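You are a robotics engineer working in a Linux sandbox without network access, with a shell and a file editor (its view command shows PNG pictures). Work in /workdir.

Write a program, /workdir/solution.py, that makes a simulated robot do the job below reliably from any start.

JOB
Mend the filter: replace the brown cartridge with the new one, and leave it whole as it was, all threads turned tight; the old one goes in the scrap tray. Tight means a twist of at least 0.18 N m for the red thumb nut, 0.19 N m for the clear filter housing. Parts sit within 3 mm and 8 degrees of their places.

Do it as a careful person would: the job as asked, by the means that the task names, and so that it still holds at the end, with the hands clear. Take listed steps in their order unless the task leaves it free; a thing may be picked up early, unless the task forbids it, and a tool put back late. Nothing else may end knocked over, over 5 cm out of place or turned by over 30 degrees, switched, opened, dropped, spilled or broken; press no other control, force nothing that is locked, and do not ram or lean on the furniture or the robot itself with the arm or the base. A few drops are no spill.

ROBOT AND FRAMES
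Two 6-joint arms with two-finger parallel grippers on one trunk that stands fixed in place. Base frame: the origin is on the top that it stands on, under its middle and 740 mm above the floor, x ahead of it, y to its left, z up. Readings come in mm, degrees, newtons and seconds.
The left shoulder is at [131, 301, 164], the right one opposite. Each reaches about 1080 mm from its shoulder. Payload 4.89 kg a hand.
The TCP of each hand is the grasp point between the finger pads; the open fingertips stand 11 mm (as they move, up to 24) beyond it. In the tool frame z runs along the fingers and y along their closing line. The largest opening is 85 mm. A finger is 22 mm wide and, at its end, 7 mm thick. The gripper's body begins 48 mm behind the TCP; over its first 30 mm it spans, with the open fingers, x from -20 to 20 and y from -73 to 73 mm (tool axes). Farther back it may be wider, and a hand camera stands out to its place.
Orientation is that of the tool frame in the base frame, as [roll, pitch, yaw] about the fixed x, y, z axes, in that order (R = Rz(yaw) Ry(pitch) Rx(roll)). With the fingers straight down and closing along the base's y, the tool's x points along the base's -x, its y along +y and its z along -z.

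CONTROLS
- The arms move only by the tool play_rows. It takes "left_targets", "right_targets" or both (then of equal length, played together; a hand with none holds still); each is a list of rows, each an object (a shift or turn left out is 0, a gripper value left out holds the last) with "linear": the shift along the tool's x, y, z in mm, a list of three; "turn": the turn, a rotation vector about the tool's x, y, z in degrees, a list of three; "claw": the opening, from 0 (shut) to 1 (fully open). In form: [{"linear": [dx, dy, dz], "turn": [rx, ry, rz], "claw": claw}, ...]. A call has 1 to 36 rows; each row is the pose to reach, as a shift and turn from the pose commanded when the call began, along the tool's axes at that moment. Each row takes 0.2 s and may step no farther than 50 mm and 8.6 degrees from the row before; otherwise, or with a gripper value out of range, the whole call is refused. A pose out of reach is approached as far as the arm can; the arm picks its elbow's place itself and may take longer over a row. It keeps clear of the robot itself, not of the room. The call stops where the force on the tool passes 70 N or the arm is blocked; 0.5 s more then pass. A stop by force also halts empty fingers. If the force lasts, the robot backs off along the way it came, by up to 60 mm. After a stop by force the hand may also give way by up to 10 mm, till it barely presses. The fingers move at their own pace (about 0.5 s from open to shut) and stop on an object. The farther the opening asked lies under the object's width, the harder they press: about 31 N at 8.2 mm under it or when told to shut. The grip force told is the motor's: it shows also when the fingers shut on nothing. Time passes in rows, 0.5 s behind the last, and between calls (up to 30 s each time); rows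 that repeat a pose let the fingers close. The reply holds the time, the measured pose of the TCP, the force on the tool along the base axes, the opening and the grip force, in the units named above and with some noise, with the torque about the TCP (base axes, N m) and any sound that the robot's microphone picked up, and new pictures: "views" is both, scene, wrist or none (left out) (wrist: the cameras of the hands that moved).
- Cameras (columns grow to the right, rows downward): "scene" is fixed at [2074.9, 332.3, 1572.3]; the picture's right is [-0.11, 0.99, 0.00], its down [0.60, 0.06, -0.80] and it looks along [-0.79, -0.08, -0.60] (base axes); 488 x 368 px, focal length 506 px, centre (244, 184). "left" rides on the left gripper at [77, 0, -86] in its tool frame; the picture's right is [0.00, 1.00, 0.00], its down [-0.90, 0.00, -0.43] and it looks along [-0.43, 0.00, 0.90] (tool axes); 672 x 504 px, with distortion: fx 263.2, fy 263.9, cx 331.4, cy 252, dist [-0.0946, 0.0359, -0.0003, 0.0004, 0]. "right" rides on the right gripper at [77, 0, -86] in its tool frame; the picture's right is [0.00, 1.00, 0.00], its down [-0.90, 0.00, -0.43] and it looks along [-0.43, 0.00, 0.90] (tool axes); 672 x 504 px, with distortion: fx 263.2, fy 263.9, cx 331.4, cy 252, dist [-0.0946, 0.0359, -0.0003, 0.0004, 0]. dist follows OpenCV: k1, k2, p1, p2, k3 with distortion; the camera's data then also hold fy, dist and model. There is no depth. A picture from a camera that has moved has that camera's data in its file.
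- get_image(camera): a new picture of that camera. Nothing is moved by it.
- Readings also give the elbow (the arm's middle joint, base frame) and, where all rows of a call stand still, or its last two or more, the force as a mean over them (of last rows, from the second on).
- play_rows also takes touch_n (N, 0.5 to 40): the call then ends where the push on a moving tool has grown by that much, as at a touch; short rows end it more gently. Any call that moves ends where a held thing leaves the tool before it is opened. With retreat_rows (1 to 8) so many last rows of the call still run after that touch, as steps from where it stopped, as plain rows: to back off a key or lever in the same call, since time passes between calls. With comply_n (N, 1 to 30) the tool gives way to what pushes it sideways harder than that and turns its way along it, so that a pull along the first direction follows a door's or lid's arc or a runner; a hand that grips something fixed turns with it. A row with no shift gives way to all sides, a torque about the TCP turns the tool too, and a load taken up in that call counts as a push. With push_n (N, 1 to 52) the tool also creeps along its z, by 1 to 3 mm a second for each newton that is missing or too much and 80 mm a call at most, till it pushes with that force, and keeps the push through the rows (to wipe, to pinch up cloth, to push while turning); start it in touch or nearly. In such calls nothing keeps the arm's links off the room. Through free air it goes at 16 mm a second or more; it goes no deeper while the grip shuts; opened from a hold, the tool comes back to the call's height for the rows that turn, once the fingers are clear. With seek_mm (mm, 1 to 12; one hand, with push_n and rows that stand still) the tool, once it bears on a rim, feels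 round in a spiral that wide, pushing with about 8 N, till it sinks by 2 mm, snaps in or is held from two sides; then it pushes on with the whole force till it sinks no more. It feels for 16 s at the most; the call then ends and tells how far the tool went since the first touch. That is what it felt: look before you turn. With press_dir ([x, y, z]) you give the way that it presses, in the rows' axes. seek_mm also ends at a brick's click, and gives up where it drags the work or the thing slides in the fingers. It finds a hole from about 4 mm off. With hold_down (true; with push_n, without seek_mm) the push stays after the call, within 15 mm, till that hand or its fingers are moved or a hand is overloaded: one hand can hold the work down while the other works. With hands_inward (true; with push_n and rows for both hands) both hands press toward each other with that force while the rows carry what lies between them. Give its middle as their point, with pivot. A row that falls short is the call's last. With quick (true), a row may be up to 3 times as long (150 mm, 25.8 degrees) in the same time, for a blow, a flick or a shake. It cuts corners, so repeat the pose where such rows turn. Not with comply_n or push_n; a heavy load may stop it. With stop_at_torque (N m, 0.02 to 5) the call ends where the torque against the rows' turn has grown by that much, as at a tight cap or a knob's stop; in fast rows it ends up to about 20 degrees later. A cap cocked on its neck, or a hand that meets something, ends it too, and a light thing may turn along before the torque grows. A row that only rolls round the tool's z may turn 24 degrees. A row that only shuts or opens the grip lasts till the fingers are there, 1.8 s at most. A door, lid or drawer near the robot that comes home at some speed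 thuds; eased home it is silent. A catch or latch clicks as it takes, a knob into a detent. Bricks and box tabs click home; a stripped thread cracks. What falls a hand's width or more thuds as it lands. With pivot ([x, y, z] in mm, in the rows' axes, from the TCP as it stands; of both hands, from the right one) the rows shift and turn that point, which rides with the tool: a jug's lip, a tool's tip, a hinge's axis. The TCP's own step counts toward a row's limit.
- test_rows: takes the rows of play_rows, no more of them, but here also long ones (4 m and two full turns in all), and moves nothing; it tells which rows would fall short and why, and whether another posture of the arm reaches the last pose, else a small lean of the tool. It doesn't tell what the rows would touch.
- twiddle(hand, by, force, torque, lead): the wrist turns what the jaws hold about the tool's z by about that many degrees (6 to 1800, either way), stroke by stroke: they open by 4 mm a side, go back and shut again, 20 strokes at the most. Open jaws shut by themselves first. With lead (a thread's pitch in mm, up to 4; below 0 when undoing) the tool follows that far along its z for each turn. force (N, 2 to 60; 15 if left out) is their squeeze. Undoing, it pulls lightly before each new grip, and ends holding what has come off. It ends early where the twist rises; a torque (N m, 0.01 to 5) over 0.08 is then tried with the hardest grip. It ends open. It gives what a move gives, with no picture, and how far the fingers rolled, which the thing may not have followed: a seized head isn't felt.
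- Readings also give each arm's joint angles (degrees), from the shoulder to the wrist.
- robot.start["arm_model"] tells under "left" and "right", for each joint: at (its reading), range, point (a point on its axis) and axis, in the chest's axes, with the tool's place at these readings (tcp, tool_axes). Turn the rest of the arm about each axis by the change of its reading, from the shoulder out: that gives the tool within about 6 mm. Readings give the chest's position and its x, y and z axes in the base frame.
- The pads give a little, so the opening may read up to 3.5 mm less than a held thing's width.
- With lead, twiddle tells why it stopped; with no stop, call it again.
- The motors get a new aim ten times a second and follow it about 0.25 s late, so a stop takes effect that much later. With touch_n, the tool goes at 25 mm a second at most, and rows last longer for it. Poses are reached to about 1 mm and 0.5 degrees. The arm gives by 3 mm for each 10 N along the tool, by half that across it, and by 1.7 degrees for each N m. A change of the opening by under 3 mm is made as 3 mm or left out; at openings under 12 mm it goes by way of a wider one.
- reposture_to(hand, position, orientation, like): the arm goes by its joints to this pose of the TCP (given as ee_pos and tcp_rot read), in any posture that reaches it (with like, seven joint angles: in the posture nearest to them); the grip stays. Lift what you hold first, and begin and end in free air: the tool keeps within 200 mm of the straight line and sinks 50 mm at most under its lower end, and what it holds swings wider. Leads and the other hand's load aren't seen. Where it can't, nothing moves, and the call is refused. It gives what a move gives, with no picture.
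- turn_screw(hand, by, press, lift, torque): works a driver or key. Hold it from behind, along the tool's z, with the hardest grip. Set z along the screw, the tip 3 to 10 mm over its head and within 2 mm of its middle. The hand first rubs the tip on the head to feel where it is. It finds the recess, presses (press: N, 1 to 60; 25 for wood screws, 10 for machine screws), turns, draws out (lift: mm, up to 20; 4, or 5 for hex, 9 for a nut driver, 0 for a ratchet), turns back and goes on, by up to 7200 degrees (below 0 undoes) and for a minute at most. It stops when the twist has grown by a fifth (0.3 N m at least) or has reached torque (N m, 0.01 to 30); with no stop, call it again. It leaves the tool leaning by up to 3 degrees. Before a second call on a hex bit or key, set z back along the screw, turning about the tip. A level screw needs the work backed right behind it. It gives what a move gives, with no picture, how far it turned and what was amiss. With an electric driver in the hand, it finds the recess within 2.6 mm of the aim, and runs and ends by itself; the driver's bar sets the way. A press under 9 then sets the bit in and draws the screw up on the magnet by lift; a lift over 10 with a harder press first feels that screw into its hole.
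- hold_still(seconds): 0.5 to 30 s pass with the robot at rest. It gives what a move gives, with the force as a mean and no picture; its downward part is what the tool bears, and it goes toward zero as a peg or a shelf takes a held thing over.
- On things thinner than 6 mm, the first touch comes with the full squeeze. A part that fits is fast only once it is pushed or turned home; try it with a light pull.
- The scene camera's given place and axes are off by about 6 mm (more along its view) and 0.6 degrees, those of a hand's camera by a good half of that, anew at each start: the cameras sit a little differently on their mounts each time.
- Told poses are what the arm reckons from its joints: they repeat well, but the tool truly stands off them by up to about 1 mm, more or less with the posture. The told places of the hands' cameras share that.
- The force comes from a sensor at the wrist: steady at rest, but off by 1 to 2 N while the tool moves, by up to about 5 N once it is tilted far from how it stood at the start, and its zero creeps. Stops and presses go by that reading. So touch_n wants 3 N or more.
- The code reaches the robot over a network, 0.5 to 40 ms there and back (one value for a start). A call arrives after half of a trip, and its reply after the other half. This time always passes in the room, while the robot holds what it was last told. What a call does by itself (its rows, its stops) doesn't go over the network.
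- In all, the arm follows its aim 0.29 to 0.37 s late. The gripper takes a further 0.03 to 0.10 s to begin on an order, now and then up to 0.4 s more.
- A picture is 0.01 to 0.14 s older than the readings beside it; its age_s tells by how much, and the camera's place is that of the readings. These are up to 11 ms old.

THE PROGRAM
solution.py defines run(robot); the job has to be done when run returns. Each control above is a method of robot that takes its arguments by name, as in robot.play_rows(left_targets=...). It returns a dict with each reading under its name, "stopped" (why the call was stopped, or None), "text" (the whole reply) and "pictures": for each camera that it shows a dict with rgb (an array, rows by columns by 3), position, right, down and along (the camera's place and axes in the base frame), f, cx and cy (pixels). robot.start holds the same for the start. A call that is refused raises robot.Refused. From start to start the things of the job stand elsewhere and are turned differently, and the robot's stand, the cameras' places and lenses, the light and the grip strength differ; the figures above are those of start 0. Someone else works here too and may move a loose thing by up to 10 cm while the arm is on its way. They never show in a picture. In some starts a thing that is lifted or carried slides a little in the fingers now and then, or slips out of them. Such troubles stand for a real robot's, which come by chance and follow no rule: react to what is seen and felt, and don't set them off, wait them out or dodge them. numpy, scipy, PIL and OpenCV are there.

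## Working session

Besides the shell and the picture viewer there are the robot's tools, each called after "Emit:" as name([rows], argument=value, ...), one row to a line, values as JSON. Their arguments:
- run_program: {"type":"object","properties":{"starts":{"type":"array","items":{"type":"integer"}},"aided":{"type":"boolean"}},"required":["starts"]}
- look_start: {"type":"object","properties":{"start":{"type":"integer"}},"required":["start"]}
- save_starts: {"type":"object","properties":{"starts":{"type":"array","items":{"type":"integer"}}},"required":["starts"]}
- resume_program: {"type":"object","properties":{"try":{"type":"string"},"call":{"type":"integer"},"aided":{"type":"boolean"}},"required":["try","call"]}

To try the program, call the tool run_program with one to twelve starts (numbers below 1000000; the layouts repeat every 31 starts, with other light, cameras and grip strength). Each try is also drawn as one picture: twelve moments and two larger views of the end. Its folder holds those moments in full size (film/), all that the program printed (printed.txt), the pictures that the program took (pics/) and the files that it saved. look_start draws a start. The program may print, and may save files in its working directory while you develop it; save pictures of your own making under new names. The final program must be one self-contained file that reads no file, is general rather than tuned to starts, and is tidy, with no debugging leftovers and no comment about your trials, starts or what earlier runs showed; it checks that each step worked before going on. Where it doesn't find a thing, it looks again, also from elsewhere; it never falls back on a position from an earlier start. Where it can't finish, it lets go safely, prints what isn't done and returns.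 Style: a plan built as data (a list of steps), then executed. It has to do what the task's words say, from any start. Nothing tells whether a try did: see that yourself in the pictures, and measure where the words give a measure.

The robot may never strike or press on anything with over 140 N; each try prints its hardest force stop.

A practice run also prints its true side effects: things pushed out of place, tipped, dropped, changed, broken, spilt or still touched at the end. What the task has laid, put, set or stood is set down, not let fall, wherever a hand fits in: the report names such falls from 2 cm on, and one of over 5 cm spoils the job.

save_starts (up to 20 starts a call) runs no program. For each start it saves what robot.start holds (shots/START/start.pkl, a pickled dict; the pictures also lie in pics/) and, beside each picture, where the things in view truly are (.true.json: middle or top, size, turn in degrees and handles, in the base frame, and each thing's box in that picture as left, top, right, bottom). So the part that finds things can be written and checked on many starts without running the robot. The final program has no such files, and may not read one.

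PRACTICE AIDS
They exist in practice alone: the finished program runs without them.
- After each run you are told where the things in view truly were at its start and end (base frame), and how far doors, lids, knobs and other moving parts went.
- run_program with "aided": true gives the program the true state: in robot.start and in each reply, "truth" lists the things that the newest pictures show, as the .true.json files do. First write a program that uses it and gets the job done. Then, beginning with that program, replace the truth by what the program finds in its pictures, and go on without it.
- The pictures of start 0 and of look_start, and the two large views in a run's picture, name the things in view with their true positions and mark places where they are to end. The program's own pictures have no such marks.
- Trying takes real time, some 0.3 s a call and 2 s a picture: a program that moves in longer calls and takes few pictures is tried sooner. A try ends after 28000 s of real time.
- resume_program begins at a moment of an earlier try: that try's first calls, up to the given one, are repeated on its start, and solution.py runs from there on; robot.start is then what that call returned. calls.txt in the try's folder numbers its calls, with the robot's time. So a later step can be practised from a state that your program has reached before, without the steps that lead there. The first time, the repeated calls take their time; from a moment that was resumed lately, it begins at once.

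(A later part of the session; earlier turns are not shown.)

```bash
cd /workdir; cat src/0_head.py src/f_job.py
```

```text
"""Mend the water filter: take it apart, swap the cartridge, and screw it together again.

Lengths are in mm, angles in degrees. A hand's pose is [x, y, z, yaw, tilt], see tool_axes.
"""
import itertools
import math
from contextlib import suppress
from dataclasses import dataclass, replace

import cv2
import numpy as np
from scipy.ndimage import gaussian_filter1d
from scipy.optimize import least_squares
from scipy.spatial.transform import Rotation


class Trouble(Exception):
    """A step did not work out."""


@dataclass(frozen=True)
class Part:
    """A round part and a way to grip it. Heights are taken from its underside."""
    name: str
    colour: str
    radius: float
    face: float             # height of its round top face
    wall: float             # height at which the wall under that face begins
    height: float
    bore: float             # radius of the hole in its face, or 0
    seat: float             # where its underside is when it is on the filter, over the table
    width: float            # between the fingers
    grip: float             # height of the point on its axis that the fingers aim at
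    depth: float = 0.0      # how far beyond the TCP that point lies
    tilt: float = 0.0       # lean of the hand, for parts that sit too low on the rod for the palm
    slack: float = 18.0     # how much wider than the part the fingers open
    lift: float = 70.0      # how high it is lifted off the table before it is carried
    pitch: float = 0.0      # of its thread
    thread: float = 0.0     # how far over its seat it rests before it is turned
    tight: float = 0.0      # the twist asked for, N m

    @property
    def opening(self):
        return self.width + self.slack

    @property
    def leeway(self):
        """How far from its seat it may seem to be, and yet not be caught on the rod's shoulder or end."""
        return 3.0 if self.thread else min(12.0, (ROD_SHOULDER - self.seat) / 2)

    @property
    def held(self):
        """The middle of its underside in the frame of the tool that holds it."""
        return tool_axes(0, self.tilt).T @ (-self.grip * UP) + [0, 0, self.depth]

    def odd_grips(self):
        """Grips by its upper end with the fingertips, for places where the usual one has no room."""
        for tilt in (0, 8, -8, 16, -16, 25, -25, 40):
            grip = max(self.height - 6, 9 + abs(tilt) / 5)
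            if grip <= self.height:
                yield replace(self, grip=grip, depth=fingertip(self.width) - 7, tilt=tilt, slack=10, lift=22)

    def righting_grips(self, middle, yaw):
        """For the part on its side, top toward `yaw`: grips with which the hand can stand it up, and their poses."""
        if self.bore:
            ways = itertools.product((yaw, yaw + 180), [(0.6 * self.height, self.width)], (60, 45, -45))
        else:
            holds = [(h, HOUSING_TUBE) for h in (95, 70, 120)] + [(self.height - 10, self.width)]
            ways = itertools.product([yaw], holds, (60, 75, 90, -60, -75))
        for top, (grip, width), tilt in ways:
            lift = max(self.lift, self.height - grip + 35)
            yield (replace(self, grip=grip, width=width, depth=11, tilt=tilt, slack=16, lift=lift),
                   pose(middle + (grip - self.height / 2) * heading(top), top + 180 * (tilt < 0),
                        tilt - math.copysign(90, tilt), (0, 0, 11)))

    def shifting_grips(self, middle, yaw):
        """For a short part on its side: grips with which it can only be moved as it lies, and their poses."""
        lump = replace(self, radius=math.hypot(self.radius, self.height / 2), face=2 * self.radius,
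                       height=2 * self.radius, grip=self.radius, depth=14, slack=12)
        for turn, tilt in itertools.product(range(0, 360, 90) if self.bore else (), (0, 20, -20)):
            yield (replace(lump, width=self.height if turn % 180 else self.width, tilt=tilt),
                   pose(middle, yaw + turn, tilt, (0, 0, lump.depth)))


HOUSING = Part("clear housing", "blue", 31.7, 141, 137, 161, 0, 26, 39.5, 168, pitch=3, thread=6, tight=0.19)
NUT = Part("red thumb nut", "red", 15.0, 14, 0, 14, 4.2, 138, 31, 26.5, pitch=1.25, thread=7, tight=0.18)
DISC = Part("teal disc", "teal", 23.35, 11, 0, 11, 7.5, 127, 47, 24.5)
CARBON = Part("carbon block", "black", 23.25, 38, 0, 38, 7.5, 89, 47, 36)
SPACER = Part("blue spacer", "blue", 24.3, 11, 0, 11, 7.5, 78, 49, 25.5)
OLD = Part("brown cartridge", "brown", 23.4, 40, 0, 40, 7.5, 38, 47, 28, depth=10, tilt=30)
NEW = Part("new cartridge", "white", 23.4, 40, 0, 40, 7.5, 38, 47, 28, depth=10, tilt=30)

HOUSING_TUBE = 60.0
OPEN = 85.0                          # the widest opening of the fingers
ROD_SHOULDER, ROD_TOP = 135.0, 150.0
PLATE = (77.0, 53.0, 26.0)           # the filter's base: half length, half width, height
INLET = (-49.0, 62.0, 14.0)          # in the base's own frame
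TAP = ((60.0, 34.0), (126.0, 54.0), 120.0)   # foot, mouth, height
TRAY = (75.0, 60.0, 35.0)            # half length, half width, height
TRAY_FLOOR = 4.0
LEAFLET = (420.0, 193.0, 265.0)      # width, depth of its foot, height
LEAFLET_LEAN = 26.8
# --------------------------------------------------------------------------- the work

class Job:
    def __init__(self, robot):
        self.arms = [Arm(robot, side) for side in ("left", "right")]
        self.arm = self.idle = None
        self.scene = Scene()
        self.views = []              # overviews of the table
        self.points = []             # points in space that they show
        self.sightings = []          # close pictures of the screwed-on parts, for the camera's calibration
        self.part = None             # the part that is being dealt with
        self.grip = self.held = None     # how it is taken, and the middle of its underside in the tool's frame
        self.loaded = False
        self.mishaps = []            # the hand's poses at which something went wrong in this step
        self.spots = []              # the places on the table that were tried in this step

    # ----- getting about

    def others(self):
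        return self.idle.linkage.solids(self.idle.told)

    def foot(self):
        """Where the underside of the part in the fingers is, or would be."""
        return self.arm.tcp + self.arm.axes @ self.held

    def aim(self, foot):
        """The pose, turned as the hand is, that has the part in the fingers at `foot`."""
        return pose(foot, self.arm.told[3], self.grip.tilt, self.held)

    def go(self, goals, gap=None, least=SCANT):
        """Take the hand to the first of these poses that has room and can be reached; tell whether there was one."""
        arm, solids = self.arm, self.scene.solids() + self.others()
        balls = hand_balls(gap or arm.gap)
        if self.loaded:
            balls = np.r_[balls, load_balls(self.grip, self.held)]
        for goal in goals:
            way = arm.linkage.room(goal[None], solids, balls)[0] > least and route(arm.linkage, arm.told, goal, solids, balls)
            if way:
                arm.follow(way, gap)
                return True
        return False

    def working_grip(self):
        """The grip as it counts for the way down to a place: a load comes from no lower than usual."""
        return replace(self.grip, lift=max(self.grip.lift, self.part.lift)) if self.loaded else self.grip

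    def rooms(self, foot):
        """For each of YAWS, the room that the hand has on its way down to `foot`."""
        return self.scene.rooms(self.arm.linkage, self.scene.solids(foot) + self.others(), self.working_grip(), foot)

    def distrust(self, point, yaws):
        """What counts against turning the hand so at a place where that has gone wrong before."""
        return sum(15 * (apart(p, point) < 40) * (np.abs(wrap(yaws - p[3])) < 35) for p in self.mishaps)

    def go_over(self, foot):
        """Bring the hand over `foot`, turned so that it has room to go down."""
        linkage, rooms = self.arm.linkage, self.rooms(foot)
        hover = self.scene.hover(self.working_grip(), foot)
        poses = np.array([pose(hover, yaw, self.grip.tilt, self.held) for yaw in YAWS])
        merit = np.min([rooms, np.roll(rooms, 1) + 8, np.roll(rooms, -1) + 8, np.full(len(YAWS), 1.3 * AMPLE)], 0)
        merit -= np.abs(linkage.solve(poses)[1] - linkage.solve(self.arm.told[None])[1]) / 40
        merit -= self.distrust(foot, YAWS)
        goals = [poses[i] for i in np.argsort(-merit) if rooms[i] > min(SCANT, max(rooms.max() - 2, -3))]
        if not self.go(goals[:5], None if self.loaded else self.grip.opening, -3):
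            raise Trouble(f"the hand has no free way with the {self.part.name}")

    def free_below(self, foot):
        """Tell whether the hand, turned as it is, still has about as much room to go down as it could have."""
        rooms = self.rooms(foot)
        return rooms[round(self.arm.told[3] / 10) % len(YAWS)] > min(SCANT, rooms.max()) - 4

    def rise(self):
        """Take the hand straight up till what is in the fingers is clear; tell whether nothing held it back."""
        top = self.scene.hover(self.grip, self.foot())[2]
        return any(self.arm.line(raised(self.arm.told, max(top - self.foot()[2], 0)), mm=12, touch_n=15)
                   for _ in range(2))

    # ----- getting to know the table

    def scan(self, arm, poses):
        """Take pictures from poses close together, and fit the leaflet anew to all that is not the robot itself."""
        views = []
        for p in poses:
            arm.follow([p])
            views.append(arm.look())
        points, robot = textured_points(views), TRUNK + [s for a in self.arms for s in a.linkage.solids(a.told)]
        self.points += list(points[np.min([solid(points) for solid in robot], 0) > 10])
        self.views += views[::2]
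        self.scene.leaflet = find_leaflet(self.points)

    def survey(self):
        """Look round from high up, the arms pointing as they do, till the things on the table are found."""
        scene = self.scene
        swings = [arm.linkage.swing(arm.told) for arm in self.arms]
        for turn, tilts in ((0, (5, 50)), (45, (25, 55)), (-45, (25, 55))):
            for (arm, other), swing in zip((self.arms, self.arms[::-1]), swings):
                for tilt in tilts:
                    wrists = [arm.linkage.wrist_at(swing, out, z) for out, z in ((480, 700), (430, 700), (400, 745))]
                    yaw = 180 + turn + math.degrees(math.atan2(wrists[0][1], wrists[0][0] + 400))
                    poses = np.array([pose(w, yaw, tilt, (0, 0, -arm.linkage.tool)) for w in wrists])
                    way, solids = np.r_[between(arm.told, poses[0], 20, 8), poses], other.linkage.solids(other.told)
                    if arm.linkage.room(way, TRUNK + solids, hand_balls(OPEN)).min() > SCANT:
                        self.scan(arm, poses)
            filters = self.views and candidates(self.views, HOUSING, (250, 0), 600, HOUSING.seat, scene.leaflet, 2.5)
            if filters and filters[0][1] > 0.6:
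                self.set_axis(filters[0][0])
                if self.take_stock() and scene.leaflet:
                    return
        if scene.axis is None:
            raise Trouble("the filter is not to be seen")

    def measure_leaflet(self):
        """A leaflet that was seen only in part is looked at again, from in front of it."""
        scene = self.scene
        for self.arm, self.idle in itertools.islice(itertools.permutations(self.arms), 2):
            home = self.arm.told
            for bearing, out in itertools.product((0, -30, 30), (400, 520)):
                if not scene.leaflet or scene.leaflet.sure:
                    break
                yaw = math.degrees(math.atan2(*scene.leaflet.axes[1::-1, 1])) + bearing
                poses = np.array([pose(scene.leaflet.front - out * heading(yaw) + side * heading(yaw + 90) + z * UP, yaw, 55)
                                  for side, z in ((0, 450), (40, 450), (20, 490))])
                if self.arm.linkage.room(poses, scene.solids() + self.others(), hand_balls(OPEN)).min() > AMPLE and self.go(poses[:1]):
                    self.scan(self.arm, self.arm.told + poses - poses[0])
                    break
            self.go([home])

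    def set_axis(self, axis):
        scene = self.scene
        mounted = [part for part, foot in scene.place.items() if scene.on_rod(foot)]
        scene.axis = at(axis, 0)
        for part in mounted or (HOUSING, NUT, DISC, CARBON, SPACER, OLD):
            scene.place[part] = at(axis, part.seat)

    def take_stock(self):
        """Find the base's turn, the tray and the new cartridge in the overviews; tell whether all are there."""
        scene = self.scene
        scene.turn = find_turn(self.views, scene.axis)
        scene.tray = find_tray(self.views, scene.axis, 500, scene.leaflet) or scene.tray
        found = [foot for foot, score in candidates(self.views, NEW, scene.axis, 400, 0, scene.leaflet, 1.6)
                 if score > 0.55 and apart(foot, scene.axis) > PLATE[1] + 15]
        if found:
            scene.place[NEW] = found[0]
        return bool(scene.tray and found)

    def choose_arm(self):
        """One arm does the work; the other one is put out of its way."""
        options = [(*arrange(self.scene, worker, idle), worker, idle) for worker, idle in (self.arms, self.arms[::-1])]
        _, way, self.arm, self.idle = max(options, key=lambda option: option[0])
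        if way is None:
            raise Trouble("neither arm has room to work")
        self.idle.follow(way)

    def measure_filter(self):
        """Look at the housing's cap from several sides: that gives both its axis and the camera's true place."""
        scene = self.scene
        low, high, _ = scene.stroke(self.arm.linkage, self.others())
        middle = (low + high) / 2
        self.sightings = []
        self.calibrate(HOUSING, ((high, 0, 330), (middle, 20, 370), (low, 0, 330), (low, 0, 235), (middle, 25, 250),
                                 (middle, 0, 235), (high, 0, 235)))
        self.views += [view for view, _ in self.sightings]
        self.take_stock()
        if NEW not in scene.place:
            self.search(NEW, scene.axis)
        if not scene.tray:
            self.search_tray(scene.axis)

    def measure_nut(self):
        """The nut on its rod, seen from close by, refines the calibration for things between the fingers."""
        low, high, _ = self.scene.stroke(self.arm.linkage, self.others())
        self.calibrate(NUT, ((high, 0, 200), (high, 0, 180), (low, 0, 180), (low, 0, 200)))

    def calibrate(self, part, outlooks):
        """Picture the part from poses (yaw, tilt, height) over the filter, and fit axis and camera to all sightings."""
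        sightings = list(self.sightings)
        for yaw, tilt, z in outlooks:
            if self.go([pose(at(self.scene.axis, z + 8 * len(self.mishaps)), yaw, tilt)], 70):
                sightings.append((self.arm.look(), part))
        if len(sightings) < 4:
< truncated lines 283-286 >
...r don't agree")
        self.arm.mount, self.sightings = mount, sightings
        self.set_axis(axis)

    # ----- keeping track

    def look(self):
        """Take a picture, and note from it how the load sits in the fingers and where the loose things near by are."""
        scene, view = self.scene, self.arm.look()
        if self.loaded:
            self.check_hold()
            if self.grip is self.part:
                self.held = (measure_roughly(view, self.part, self.foot())[0] - view.tcp) @ view.tool
            view.hide_part(self.grip, self.foot())
        if scene.tray and apart(scene.tray[0], view.tcp) < 220 and view.shows(scene.tray[0][None])[0]:
            scene.spy_tray(view, scene.tray[0], 120)
        for part, foot in list(scene.place.items()):
            if part not in (self.part, *scene.lying) and not scene.on_rod(foot) and apart(foot, view.tcp) < 200:
                scene.spy(view, part, foot, 115)
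        return view

    def spy(self, view, part, middle, span):
        """Look for a loose part, standing or toppled, and note its place; tell whether it was seen."""
        ways = (self.scene.spy, self.scene.spy_lying)
        return any(way(view, part, middle, span) for way in ways[::-1 if part in self.scene.lying else 1])

    def look_about(self, middle):
        """Yield pictures of the table round a place: first from right over it, then from farther out."""
        tilt, gap = (self.grip.tilt, None) if self.loaded else (15, OPEN)
        for out, z in ((0, 260), (160, 320), (320, 380)):
            for bearing in self.arm.told[3] + np.arange(0, 360, 72):
                point = at(middle + out * heading(bearing), z)
                if self.go([pose(point, bearing + turn, tilt) for turn in ((180, 90, -90, 0) if out else (0,))], gap):
                    yield self.look()

    def search(self, part, middle):
        scene = self.scene
        for view in self.look_about(middle):
            rise = scene.rise_on_rod(view, part) if part is self.part and apart(middle, scene.axis) < 50 else None
            if rise is not None:
                scene.place[part] = at(scene.axis, part.seat + np.clip(rise, 0, part.thread))
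                scene.lying.pop(part, None)
            if rise is not None or self.spy(view, part, view.tcp, 260):
                return
        raise Trouble(f"the {part.name} is not to be seen")

    def search_tray(self, middle):
        if not any(self.scene.spy_tray(view, view.tcp, 300) for view in self.look_about(middle)):
            raise Trouble("the scrap tray is not to be seen")

    # ----- taking

    def move(self, part, put):
        """Take a part with its usual grip and put it somewhere. One that is held otherwise is first set aside."""
        self.part = part
        for _ in range(5):
            if self.loaded:
                self.aside()
            if put is Job.into_tray and self.scene.in_tray(self.scene.place[part]):
                return None
            self.take()
            if self.grip is part:
                return put(self)
        raise Trouble(f"the {part.name} can't be taken the right way")

    def take(self):
        part, scene = self.part, self.scene
        if part.thread and scene.on_rod(scene.place[part]):
            self.unscrew()
        else:
            self.reach_down(self.approach())
            self.close()
        foot, start, self.loaded = scene.place.pop(part), self.arm.told, True
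        scene.lying.pop(part, None)
        if not self.rise():
            self.arm.descend(start, ROD_TOP, 6)
            self.let_go(foot)
            raise Trouble(f"the {part.name} is stuck")
        self.check_hold()

    def approach(self):
        """Go over the part, see where exactly it is, and give the pose that grips it."""
        part, scene = self.part, self.scene
        for _ in range(5):
            foot = scene.place[part]
            goal = self.over_lying(foot) if part in scene.lying else self.over_standing(foot)
            if goal is not None:
                return goal
        raise Trouble(f"the {part.name} doesn't stay in its place")

    def still_at(self, foot):
        """Look at the part again. After a mishap it may be hidden from here, having just been seen from elsewhere."""
        if not self.spy(self.look(), self.part, foot, 115) and not self.mishaps:
            raise Trouble(f"the {self.part.name} is not where it was")
        return apart(self.scene.place[self.part], foot) < 10

    def over_standing(self, foot):
        part, scene = self.part, self.scene
        self.grip = scene.grip_for(self.arm.linkage, scene.solids(foot) + self.others(), part, foot)
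        self.held = self.grip.held
        self.go_over(foot)
        if scene.on_rod(foot) or self.still_at(foot) and part not in scene.lying and self.free_below(scene.place[part]):
            return self.aim(scene.place[part])
        return None

    def over_lying(self, foot):
        part, scene, arm = self.part, self.scene, self.arm
        ways = lambda: scene.side_grips(arm.linkage, scene.solids(foot) + self.others(), part)
        for _, grip, goal in sorted(ways(), key=lambda way: self.distrust(foot, way[2][3]) - way[0])[:8]:
            if self.go([raised(goal, grip.lift)], grip.opening, -3):
                break
        else:
            raise Trouble(f"the hand has no room to pick up the toppled {part.name}")
        self.grip, self.held = grip, grip.held
        if self.still_at(foot) and part in scene.lying:
            for _, other, goal in ways():
                turn = wrap(goal[3] - arm.told[3])
                if other == grip and abs(turn) < 15:
                    return np.r_[goal[:3], arm.told[3] + turn, goal[4]]
        return None

    def reach_down(self, goal):
        if not self.arm.descend(goal, min(self.part.height, 45) + 12, 6):
            raise Trouble(f"the fingers met something on their way to the {self.part.name}")

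    def close(self):
        self.arm.fingers(0)
        if not self.holds():
            raise Trouble(f"the fingers did not close on the {self.part.name}")

    def holds(self):
        return abs(self.arm.gap - self.grip.width) < 3.5

    def check_hold(self):
        if not self.holds():
            raise Trouble(f"the {self.part.name} slipped out of the fingers")

    # ----- putting

    def let_go(self, foot):
        self.arm.fingers(self.grip.opening)
        self.scene.place[self.part], self.loaded = foot, False

    def lower(self, foot, careful, force, leeway):
        """Lower the load toward `foot` till it bears on something; tell whether that is at `foot`'s height."""
        free = self.arm.descend(self.aim(foot - 9 * UP), careful + 9, force)
        self.check_hold()
        if abs(self.foot()[2] - foot[2]) > leeway:
            self.look()
        return not free and abs(self.foot()[2] - foot[2]) <= leeway

    def set_down(self, foot):
        if not self.lower(foot, 45, 4, 8):
            raise Trouble(f"the {self.part.name} did not come to stand")
        self.let_go(at(self.foot(), foot[2]))
        self.rise()
        if not self.spy(self.look(), self.part, foot, 115):
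            self.search(self.part, foot)

    def aside(self):
        scene, part = self.scene, self.part
        foot = scene.spot(self.arm.linkage, self.others(), part, self.working_grip(), self.spots)
        self.spots.append(foot)
        self.go_over(foot)
        self.look()
        if bareness(scene.solids(), foot) < part.radius + 8 or not self.free_below(foot):
            raise Trouble(f"the place for the {part.name} is no longer free")
        self.set_down(foot)

    def into_tray(self):
        scene = self.scene
        for attempt in range(4):
            foot = at(scene.tray[0], TRAY_FLOOR)
            self.go_over(foot)
            if not scene.spy_tray(self.look(), foot, 130) and not attempt:
                self.search_tray(foot)
            elif apart(scene.tray[0], foot) < 12 and self.free_below(foot):
                self.set_down(foot)
                if scene.in_tray(scene.place[self.part]):
                    return
                break
        raise Trouble(f"the {self.part.name} did not get into the tray")

    def onto_rod(self):
        part, scene = self.part, self.scene
        rest = at(scene.axis, part.seat + part.thread)
        self.go_over(rest)
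        self.look()
        seated = self.lower(rest, ROD_TOP + 8 - rest[2], 6, part.leeway)
        for _ in range(3):
            if not seated and self.foot()[2] > rest[2]:
                self.arm.play(np.array([self.arm.told] * 3), push_n=8, seek_mm=3,
                              press_dir=(-UP @ self.arm.axes).tolist())
                seated = self.lower(at(self.foot(), rest[2]), ROD_TOP, 6, part.leeway)
        if not seated:
            raise Trouble(f"the {part.name} does not go onto the rod")
        self.let_go(at(rest, part.seat))
        if part.thread:
            self.screw_on()
        rise = scene.rise_on_rod(self.arm.look(), part)
        if rise is None or rise > part.leeway:
            raise Trouble(f"the {part.name} does not sit in its place")
        self.rise()

    # ----- threads

    def on_thread(self, rise, yaw):
        """The pose that grips the part when it is `rise` over its seat."""
        return pose(at(self.scene.axis, self.part.seat + rise), yaw, 0, self.part.held)

    def rolling(self):
        """The yaws (low, high) for strokes over the filter, as the hand is turned now."""
        linkage = self.arm.linkage
        low, high, _ = self.scene.stroke(linkage, self.others())
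        for turn in 360 * (round((self.arm.told[3] - (low + high) / 2) / 360) + np.array([0, -1, 1])):
            goal = np.r_[self.arm.told[:3], (low + high) / 2 + turn, 0]
            if linkage.solve(between(self.arm.told, goal, 20, 8))[0].all():
                return low + turn, high + turn
        raise Trouble("the wrist can't turn over the filter")

    def unscrew(self):
        """Turn the part off its thread stroke by stroke, and end holding it."""
        arm, part, foot = self.arm, self.part, self.scene.place[self.part]
        self.grip, self.held = part, part.held
        first = foot[2] - part.seat
        low, _, _ = self.scene.stroke(arm.linkage, self.others())
        if not self.go([self.on_thread(first + 35, low)], part.opening, 0):
            raise Trouble(f"the hand has no free way to the {part.name}")
        low, high = self.rolling()
        lead = part.pitch * (high - low) / 360
        self.reach_down(self.aim(foot))
        for turned in np.arange(first, 2.5 * part.thread, lead):
            rise = min(turned, part.thread)
            arm.line(self.on_thread(rise, low), deg=20)
            self.close()
            if turned == first > part.thread - 1 and self.comes_free():
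                return
            arm.line(self.on_thread(rise + lead + 0.5, high), deg=12)
            if turned + lead > part.thread - 1 and self.comes_free():
                return
            arm.fingers(part.width + 14)
        raise Trouble(f"the {part.name} does not come off its thread")

    def comes_free(self):
        """Pull lightly: a part that is still on its thread holds the hand down."""
        arm, before = self.arm, self.arm.tcp[2]
        arm.play(np.array([raised(arm.told, 3)] * 3))
        return arm.tcp[2] - before > 1.5 and arm.line(raised(arm.told, 8), mm=2, touch_n=6)

    def screw_on(self):
        """Turn the part, which rests on its thread between the open fingers, till it is tight."""
        arm, part = self.arm, self.part
        low, high = self.rolling()
        lead, rise = part.pitch * (high - low) / 360, part.thread
        for _ in range(math.ceil(1.5 * part.thread / lead) + 2):
            arm.line(self.on_thread(max(rise, 0), high), deg=20)
            self.close()
            before = arm.tcp[2]
            arm.line(self.on_thread(max(rise, 0) - lead - 0.7, low), deg=12 if rise > lead + 1 or part is NUT else 6,
                     stop_at_torque=0.1)
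            rise, stiff = rise - before + arm.tcp[2], arm.stopped
            arm.fingers(part.width + 14)
            if stiff and rise < part.thread / 2:
                return self.tighten(low, high)
        raise Trouble(f"the {part.name} does not take its thread")

    def tighten(self, low, high):
        """Turn on in small steps till the wrist feels well over the twist that is asked for."""
        arm, part, most = self.arm, self.part, 0.0
        for _ in range(4):
            arm.line(self.on_thread(0, high), deg=20)
            arm.rest()
            zero = arm.twist
            self.close()
            while arm.told[3] > low and most < part.tight + 0.11:
                arm.play(np.array([arm.told - [0, 0, 0, 3 if part is HOUSING else 5, 0]] * 2))
                most = max(most, arm.twist - zero)
            arm.fingers(part.width + 14)
            if most > part.tight + 0.06:
                return
        raise Trouble(f"the {part.name} does not get tight")

    # ----- mishaps, and the end

    def get_clear(self):
        """Note a part that is gone from the fingers, open them unless they carry one, and take the hand up."""
        if self.loaded and not self.holds():
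            self.let_go(at(self.foot(), self.scene.level(self.foot())))
        elif not self.loaded:
            self.arm.fingers(max(self.grip.opening, self.arm.gap + 8))
        self.rise()

    def recover(self):
        """After a mishap, get clear and find out where the part is."""
        self.mishaps.append((self.arm or self.arms[0]).told.copy())
        if self.part and self.grip:
            self.get_clear()
            if not self.loaded:
                self.search(self.part, self.scene.place[self.part])

    def perform(self, step, arguments):
        """Carry out one step of the plan; after a mishap, sort things out and try again."""
        self.part, self.grip, self.mishaps, self.spots = None, None, [], []
        for attempt in range(ATTEMPTS):
            try:
                if attempt:
                    self.recover()
                return step(self, *arguments)
            except Trouble as trouble:
                print(f"Trouble: {trouble}.")
        raise Trouble(f"it did not work in {ATTEMPTS} attempts")

    def withdraw(self):
        self.go([raised(self.arm.told, up) for up in (120, 80, 40)], OPEN)

    def lay_down(self):
        """Lower the load onto whatever is under it, and let go."""
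        self.arm.descend(self.aim(at(self.foot(), -7)), 400, 4)
        self.let_go(self.foot())

    def give_up(self, failures):
        """Set down what the hand carries, and take the hand away."""
        if self.grip:
            with suppress(*failures):
                self.get_clear()
            for action in (self.aside, self.lay_down):
                with suppress(*failures):
                    if self.loaded:
                        action()
            with suppress(*failures):
                self.withdraw()
```

```bash
cd /workdir; cat src/e_scene.py src/g_plan.py src/d_arm.py
```

```text
# --------------------------------------------------------------------------- the table, and where there is room

YAWS = np.arange(0.0, 360.0, 10.0)
AMPLE, SCANT = 30.0, 6.0             # room that is enough, and the least that a move through free air may have


class Scene:
    """What is known of the things on the table."""

    def __init__(self):
        self.leaflet = self.axis = self.turn = self.tray = None
        self.place = {}              # of each part that is not in the hand: the middle of its underside
        self.lying = {}              # of each part that has toppled: the way that its top points

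    def on_rod(self, foot):
        return apart(foot, self.axis) < 12

    def in_tray(self, feet):
        return bool(self.tray) and block(self.tray[0], flat_axes(self.tray[1]), TRAY)(feet * [1, 1, 0]) < 0

    def level(self, feet):
        """The height of what a part would stand on there."""
        on_plate = block(self.axis, flat_axes(self.turn), PLATE)(feet * [1, 1, 0]) < 0
        return np.maximum(PLATE[2] * on_plate, TRAY_FLOOR * self.in_tray(feet))

    # ----- keeping track

    def vacant(self, foot, part):
        """Tell whether the part could stand or lie at `foot`."""
        taken = [self.axis] + [place for other, place in self.place.items() if other is not part]
        return abs(self.level(foot) - foot[2]) < 10 and all(apart(foot, place) > 30 for place in taken)

    def spy(self, view, part, middle, span):
        """Look for a loose part that stands round `middle` and note its place; tell whether it was seen."""
        for level in (0, PLATE[2]):
            for foot, score in candidates([view], part, middle, span, level, self.leaflet, 1.0 if span < 150 else 1.4):
                if score > 0.3 and self.vacant(foot, part):
                    foot, agree = measure(view, part, at(foot, self.level(foot)), (6, 6, 0))
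                    if agree > 0.35:
                        self.place[part] = foot
                        self.lying.pop(part, None)
                        return True
        return False

    def spy_lying(self, view, part, middle, span):
        """As spy, for a part that lies on its side."""
        if part.height < part.radius:
            return False
        feet = level_grid(middle, span, 3, 0).reshape(-1, 3)
        feet[:, 2] = self.level(feet)
        feet = feet[view.shows(feet) & ~(self.leaflet.hides(view.eye, feet) if self.leaflet else np.False_)]
        for score, centre, yaw in fallen(view, part, feet + part.radius * UP):
            if score > 0.6 and self.vacant(centre - part.radius * UP, part):
                self.place[part], self.lying[part] = centre - part.radius * UP, yaw
                return True
        return False

    def rise_on_rod(self, view, part):
        """How far over its seat the part is seen on the rod, or None."""
        foot, agree = measure_roughly(view, part, at(self.axis, part.seat + part.thread / 2))
        if agree < 0.3 or apart(foot, self.axis) > 5 or colour_fit(view, part, foot) < 0.5:
            return None
        if part.thread:
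            foot, _ = measure(view, part, at(self.axis, foot[2]), (0, 0, 5))
        return foot[2] - part.seat

    def spy_tray(self, view, middle, span):
        tray = find_tray([view], middle, span, self.leaflet)
        self.tray = tray or self.tray
        return bool(tray)

    # ----- room

    def solids(self, but=None, stack=True):
        """All that is in the way, but for what stands right at the place `but`, with or without the filter's parts."""
        solids = TRUNK + (self.leaflet.solids() if self.leaflet else [])
        other = lambda foot: but is None or apart(foot, but) > 12
        if self.turn is not None:
            axes = flat_axes(self.turn)
            foot, mouth = (self.axis + axes @ at(p, TAP[2] / 2) for p in TAP[:2])
            lean = math.degrees(math.atan2(mouth[1] - foot[1], mouth[0] - foot[0]))
            solids += [block((foot + mouth) / 2, flat_axes(lean), [apart(foot, mouth) / 2 + 7, 7, TAP[2] / 2])]
            if other(self.axis):
                solids += [block(self.axis, axes, PLATE), block(self.axis, axes, [PLATE[0] + 18, 12, 6]),
                           post(self.axis + axes @ INLET, 22, 0, 22), post(self.axis, 7, 0, ROD_TOP)]
        if self.tray:
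            middle, axes = self.tray[0], flat_axes(self.tray[1])
            for s in (-1, 1):
                solids += [block(middle + s * (TRAY[0] - 2) * axes[:, 0], axes, [2, TRAY[1], TRAY[2]]),
                           block(middle + s * (TRAY[1] - 2) * axes[:, 1], axes, [TRAY[0], 2, TRAY[2]])]
        return solids + [body(part, foot, self.lying.get(part)) for part, foot in self.place.items()
                         if other(foot) and (stack or not self.on_rod(foot))]

    def hover(self, part, foot):
        """The place over `foot` to which the part is lifted before it is carried off."""
        return at(foot, ROD_TOP + 20 if self.on_rod(foot) else self.level(foot) + part.lift)

    def rooms(self, linkage, solids, part, foot):
        """For each of YAWS, the room that the hand has on its way down to a part at `foot`."""
        feet = np.linspace(foot, self.hover(part, foot), 5)
        poses = np.array([pose(f, yaw, part.tilt, part.held) for yaw in YAWS for f in feet])
        return linkage.room(poses, solids, hand_balls(part.opening)).reshape(len(YAWS), -1).min(1)

    def grip_for(self, linkage, solids, part, foot):
        """The part with its usual grip or, if it is hemmed in, with the grip that has most room."""
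        room = lambda grip: self.rooms(linkage, solids, grip, foot).max()
        return part if self.on_rod(foot) or room(part) > SCANT else max([part, *part.odd_grips()], key=room)

    def side_grips(self, linkage, solids, part):
        """Yield the merit, the grip and the hand's pose for each way to take a part that lies on its side."""
        middle, yaw = self.place[part] + part.radius * UP, self.lying[part]
        for grips, bonus in ((part.righting_grips(middle, yaw), AMPLE), (part.shifting_grips(middle, yaw), 0)):
            for rank, (grip, goal) in enumerate(grips):
                way = between(goal, raised(goal, grip.lift), 15, 8)
                room = linkage.room(way, solids, hand_balls(grip.opening)).min()
                if room > -3:
                    yield min(room, AMPLE) - rank / 2 + bonus * (room > 2), grip, goal

    def stroke(self, linkage, others):
        """The yaws (low, high) between which the hand can roll over the filter, and its room there."""
        solids = self.solids(self.axis) + others
        rooms = np.minimum(*(self.rooms(linkage, solids, p, at(self.axis, p.seat)) for p in (HOUSING, NUT)))
        for count in (18, 15, 12, 9, 6):
            least = np.min([np.roll(rooms, -k) for k in range(count + 1)], 0)
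            beside = np.minimum(np.roll(least, 2), np.roll(least, -2))
            first = np.argmax(np.minimum(least, 60) + 0.2 * beside.clip(0, 60))
            if least[first] > min(0.7 * AMPLE, rooms.max() - 3):
                break
        return YAWS[first], YAWS[first] + 10 * count, least[first]

    def duties(self, linkage, others):
        """Yield the grip, the place and the rooms for all that the hand may still have to reach."""
        places = [(part, at(self.axis, part.seat)) for part in (NEW, SPACER)]
        places += [(part, foot) for part, foot in self.place.items()
                   if not self.on_rod(foot) and part is not OLD and part not in self.lying]
        for part, foot in places + ([(OLD, at(self.tray[0], TRAY_FLOOR))] if self.tray else []):
            solids = self.solids(foot, False) + others
            grip = self.grip_for(linkage, solids, part, foot)
            yield grip, foot, self.rooms(linkage, solids, grip, foot)

    def spot(self, linkage, others, part, grip_now, shunned):
        """A bare place near the filter for the part to wait, which leaves room for all the other work."""
        duties, solids = list(self.duties(linkage, others)), self.solids() + others
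        grid = level_grid(self.axis, 280, 20, 0).reshape(-1, 3)
        far, free = np.hypot(*(grid - self.axis)[:, :2].T), bareness(solids, grid) - part.radius
        usable = (far < 270) & (far > (165 if part is HOUSING else 100)) & (free > 25)
        toward_edge = np.maximum((grid - self.axis) @ heading(self.turn - 90) - 130, 0)
        best = (-np.inf, None)
        for i in sorted(np.flatnonzero(usable), key=lambda i: far[i] - 2 * min(free[i], 60) + toward_edge[i]):
            if self.in_tray(grid[i]) or any(apart(grid[i], p) < 50 for p in shunned):
                continue
            score = min(AMPLE, *(roomiest(self.rooms(linkage, solids, g, grid[i])) for g in {part, grip_now}))
            for grip, foot, rooms in duties:
                if score > best[0] and apart(foot, grid[i]) < 300:
                    after = roomiest(np.minimum(rooms, self.rooms(linkage, [body(part, grid[i])], grip, foot)))
                    score = min(score, after if after < roomiest(rooms) - 1 else AMPLE)
            best = max(best, (score, grid[i]), key=lambda b: b[0])
            if score >= AMPLE:
                break
        if best[0] < SCANT:
            raise Trouble(f"there is no room to set the {part.name} down")
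        return best[1]


def body(part, foot, lying=None):
    if lying is None:
        return post(foot, part.radius + 1, foot[2], foot[2] + part.height)
    return block(foot + part.radius * UP, flat_axes(lying), [part.height / 2, part.radius, part.radius])


def bareness(solids, feet):
    """How far the nearest solid is from places on the table."""
    return np.min([solid(feet + z * UP) for solid in solids for z in (4, 30, 100)], 0)


def roomiest(rooms):
    """The best room that holds for three neighbouring yaws."""
    return np.min([np.roll(rooms, k) for k in (-1, 0, 1)], 0).max()


def way_out(linkage, start, solids, balls):
    """Poses, the given one first, that lead step by step up out of a tight place."""
    steps = np.array(list(itertools.product((0, -3, 3), (0, -3, 3), (0, 4), (0, -3, 3), (0, -2, 2))), float)
    way = [start]
    for _ in range(40):
        rooms = linkage.room(way[-1] + steps, solids, balls)
        best = np.argmax(rooms + 2 * steps[:, 2] * (rooms > SCANT - 2) - 0.01 * np.abs(steps).sum(1))
        if rooms[0] > 2 * SCANT or best == 0:
            break
        way.append(way[-1] + steps[best])
    return way


def route(linkage, start, goal, solids, balls):
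    """The corners of a short way with room, or None. The goal's yaw may be changed by a full turn."""
    leave, arrive = (way_out(linkage, p, solids, balls) for p in (start, goal))
    start, goal = leave[-1], arrive[-1]
    turn, dice = wrap(goal[3] - start[3]), np.random.default_rng(0)
    plain, detours = [], []
    for end in (np.r_[goal[:3], start[3] + t, goal[4]] for t in (turn, turn - math.copysign(360, turn))):
        plain.append([end])
        for lift in (0, 50, 100, 170, 250):
            a, b = (raised(p, max(start[2], end[2]) + lift - p[2]) for p in (start, end))
            plain.append([a, b, end])
            for spread in (40, 110, 110) * 9:
                corner = a + dice.uniform(0, 1, 2)[[0, 0, 0, 1, 1]] * (b - a) + np.r_[dice.normal(0, spread, 2), 0, 0, 0]
                detours += [[a, corner, b, end], [a, corner, end], [corner, b, end]]
    ends = linkage.room(np.array([start, goal]), solids, balls)
    length = lambda way: np.linalg.norm(np.diff([start, *way], axis=0) * [1, 1, 1, 3, 3], axis=1).sum()
    most, best = SCANT, None
    for way in sorted(plain + detours, key=lambda way: length(way) + 150 * (not any(way is w for w in plain))):
        way = [b for a, b in zip([start] + way, way) if np.abs(b - a).max() > 1 or b is way[-1]]
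        poses = np.concatenate([between(a, b, 12, 8) for a, b in zip([start] + way, way)])
        if linkage.solve(poses)[0].all():
            rooms = linkage.room(poses, solids, balls)
            at_ends = np.minimum(*(room - 2 + np.linalg.norm(poses[:, :3] - p[:3], axis=1) / 25
                                   for p, room in zip((start, goal), ends)))
            least = rooms[rooms < at_ends].min(initial=AMPLE)
            if least > most:
                most, best = least, way
            if most >= 0.8 * AMPLE:
                break
    return best and leave[1:] + best + [p + best[-1] - goal for p in arrive[-2::-1]]


def arrange(scene, worker, idle):
    """How well the worker can do the job, and the way on which the idle arm then gets out of its road."""
    linkage, solids = idle.linkage, scene.solids() + worker.linkage.solids(worker.told)
    duties = list(scene.duties(worker.linkage, []))
    swing, best = linkage.swing(idle.told), (-np.inf, None)

    def folded(aim):
        yaw = idle.told[3] + wrap(swing + 180 - idle.told[3]) + aim - swing
        return pose(linkage.wrist_at(aim, 300, 850), yaw, 0, (0, 0, -linkage.tool))

    for outward in range(-30, 151, 30) if scene.leaflet else (-linkage.sense * swing,):
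        way = [folded(aim) for aim in np.linspace(swing, -linkage.sense * outward, 5)]
        own = linkage.room(np.r_[between(idle.told, way[0], 20, 8), way], solids, hand_balls(OPEN))
        if own.min() < min(AMPLE / 2, own[0] - 4):
            continue
        others = linkage.solids(way[-1])
        low, high, room = scene.stroke(worker.linkage, others)
        rooms = [room] + [np.minimum(r, scene.rooms(worker.linkage, others, p, foot)).max() for p, foot, r in duties]
        score = (high - low) / 30 - abs(outward - 70) / 50 - 40 * np.exp(-np.maximum(rooms, -60) / 15).sum()
        best = max(best, (score, way), key=lambda b: b[0])
    return best
# --------------------------------------------------------------------------- the plan

ATTEMPTS = 6
PLAN = [
    ("look round", Job.survey),
    ("measure the leaflet", Job.measure_leaflet),
    ("choose the working arm", Job.choose_arm),
    ("measure the filter", Job.measure_filter),
    ("unscrew the housing and set it aside", Job.move, HOUSING, Job.aside),
    ("measure the nut", Job.measure_nut),
    ("unscrew the nut and set it aside", Job.move, NUT, Job.aside),
    ("set the disc aside", Job.move, DISC, Job.aside),
    ("set the carbon block aside", Job.move, CARBON, Job.aside),
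    ("set the spacer aside", Job.move, SPACER, Job.aside),
    ("put the brown cartridge in the scrap tray", Job.move, OLD, Job.into_tray),
    ("put the new cartridge on", Job.move, NEW, Job.onto_rod),
    ("put the spacer back", Job.move, SPACER, Job.onto_rod),
    ("put the carbon block back", Job.move, CARBON, Job.onto_rod),
    ("put the disc back", Job.move, DISC, Job.onto_rod),
    ("screw the nut on tight", Job.move, NUT, Job.onto_rod),
    ("screw the housing on tight", Job.move, HOUSING, Job.onto_rod),
    ("take the hand away", Job.withdraw),
]


def run(robot):
    job, failures = Job(robot), (Trouble, robot.Refused)
    for number, (name, step, *arguments) in enumerate(PLAN):
        try:
            job.perform(step, arguments)
        except failures as trouble:
            print(f"Stopped: {trouble}.")
            job.give_up(failures)
            print("Not done:", "; ".join(entry[0] for entry in PLAN[number:]) + ".")
            return
        print("Done:", name)
# --------------------------------------------------------------------------- one arm

class Arm:
    """Moves one hand and keeps its readings, and the pose that it was last told."""

    def __init__(self, robot, side):
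        self.robot, self.side = robot, side
        self.linkage = Linkage(robot.start, side)
        self.mount = np.zeros(6)
        self.read(robot.start)
        self.eye = (robot.start["pictures"][side]["position"] - self.tcp) @ self.axes
        self.told = np.r_[self.tcp, 180.0, 0.0]
        self.resync()

    def read(self, reply):
        get = lambda name: reply[f"{self.side}_{name}"]
        self.tcp = np.array(get("ee_pos"), float)
        self.axes = Rotation.from_euler("xyz", get("tcp_rot"), degrees=True).as_matrix()
        self.force = np.array(reply.get(f"{self.side}_mean force", get("wrist_force")), float)
        self.twist = get("ft_torque")[2]
        self.gap = get("finger_gap")
        self.stopped = reply["stopped"]

    def resync(self, share=1.0):
        """Bring the pose that counts as last told to the measured one, or a share of the way."""
        yaw = math.degrees(math.atan2(self.axes[0, 1], -self.axes[1, 1]))
        tilt = math.degrees(math.atan2(self.axes[2, 0], -self.axes[2, 2]))
        self.told = self.told + share * np.r_[self.tcp - self.told[:3], wrap(yaw - self.told[3]), tilt - self.told[4]]
        old = self.axes if share == 1 else self.told_axes
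        turn = Rotation.from_matrix(old.T @ self.axes).as_rotvec()
        self.told_axes = old @ Rotation.from_rotvec(share * turn).as_matrix()

    def off(self, p):
        """How far the hand is from a pose, in mm and in degrees."""
        turn = Rotation.from_matrix(self.axes.T @ tool_axes(p[3], p[4])).magnitude()
        return np.linalg.norm(self.tcp - p[:3]), math.degrees(turn)

    def play(self, poses, gap=None, **options):
        """Go through the poses, one a row; tell whether the last one was reached."""
        while len(poses):
            count = max(1, int(np.cumprod(np.abs(poses[:36, 3] - self.told[3]) < 179).sum()))
            part, poses = poses[:count], poses[count:]
            turns = Rotation.from_matrix(self.told_axes.T @ tool_axes(part[:, 3], part[:, 4])).as_rotvec(degrees=True)
            rows = [{"linear": ((p[:3] - self.told[:3]) @ self.told_axes).tolist(), "turn": turn.tolist()}
                    for p, turn in zip(part, turns)]
            if gap is not None:
                rows[0]["claw"] = min(1.0, gap / OPEN)
            self.read(self.robot.play_rows(**{f"{self.side}_targets": rows}, **options))
            mm, deg = self.off(part[-1])
            if self.stopped or mm > 6 or deg > 4:
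                self.told = min([self.told, *part], key=lambda p: sum(self.off(p)))
                self.resync()
                if "left the tool" in (self.stopped or ""):
                    raise Trouble("what the hand held slipped out of it")
                return False
            self.told, self.told_axes = part[-1].copy(), tool_axes(part[-1, 3], part[-1, 4])
            if "push_n" in options:
                self.resync()
        return True

    def line(self, goal, mm=35.0, deg=7.5, gap=None, **options):
        """A straight move that starts and ends gently."""
        shares = np.linspace(0, 1, len(between(self.told, goal, mm, deg)))
        if len(shares) > 2:
            shares = np.r_[0, shares[1] / 3, shares[1:-1], 1 - shares[1] / 3, 1]
        return self.play(self.told + shares[1:, None] * (goal - self.told), gap, **options)

    def follow(self, corners, gap=None):
        """Go through free air from corner to corner."""
        for corner in corners:
            if not self.line(corner, gap=gap):
                raise Trouble(f"the {self.side} arm was held up on its way")
            self.resync(0.4)

    def descend(self, goal, careful, force):
        """Go straight down to a pose, feeling the way for the last `careful` mm; tell whether nothing was met."""
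        height = min(self.told[2] - goal[2], careful)
        self.follow([raised(goal, height)])
        heights = np.r_[np.arange(height - 5, 16, -5), np.linspace(min(height, 14), 0, 7)]
        return self.play(np.array([raised(goal, h) for h in heights]), touch_n=force)

    def fingers(self, gap):
        self.play(np.array([self.told]), gap)

    def rest(self):
        self.read(self.robot.hold_still(seconds=0.5))

    def look(self):
        picture = self.robot.get_image(camera=self.side)["pictures"][self.side]
        return View(picture, self.tcp, self.axes, self.gap, self.eye, self.mount)
```

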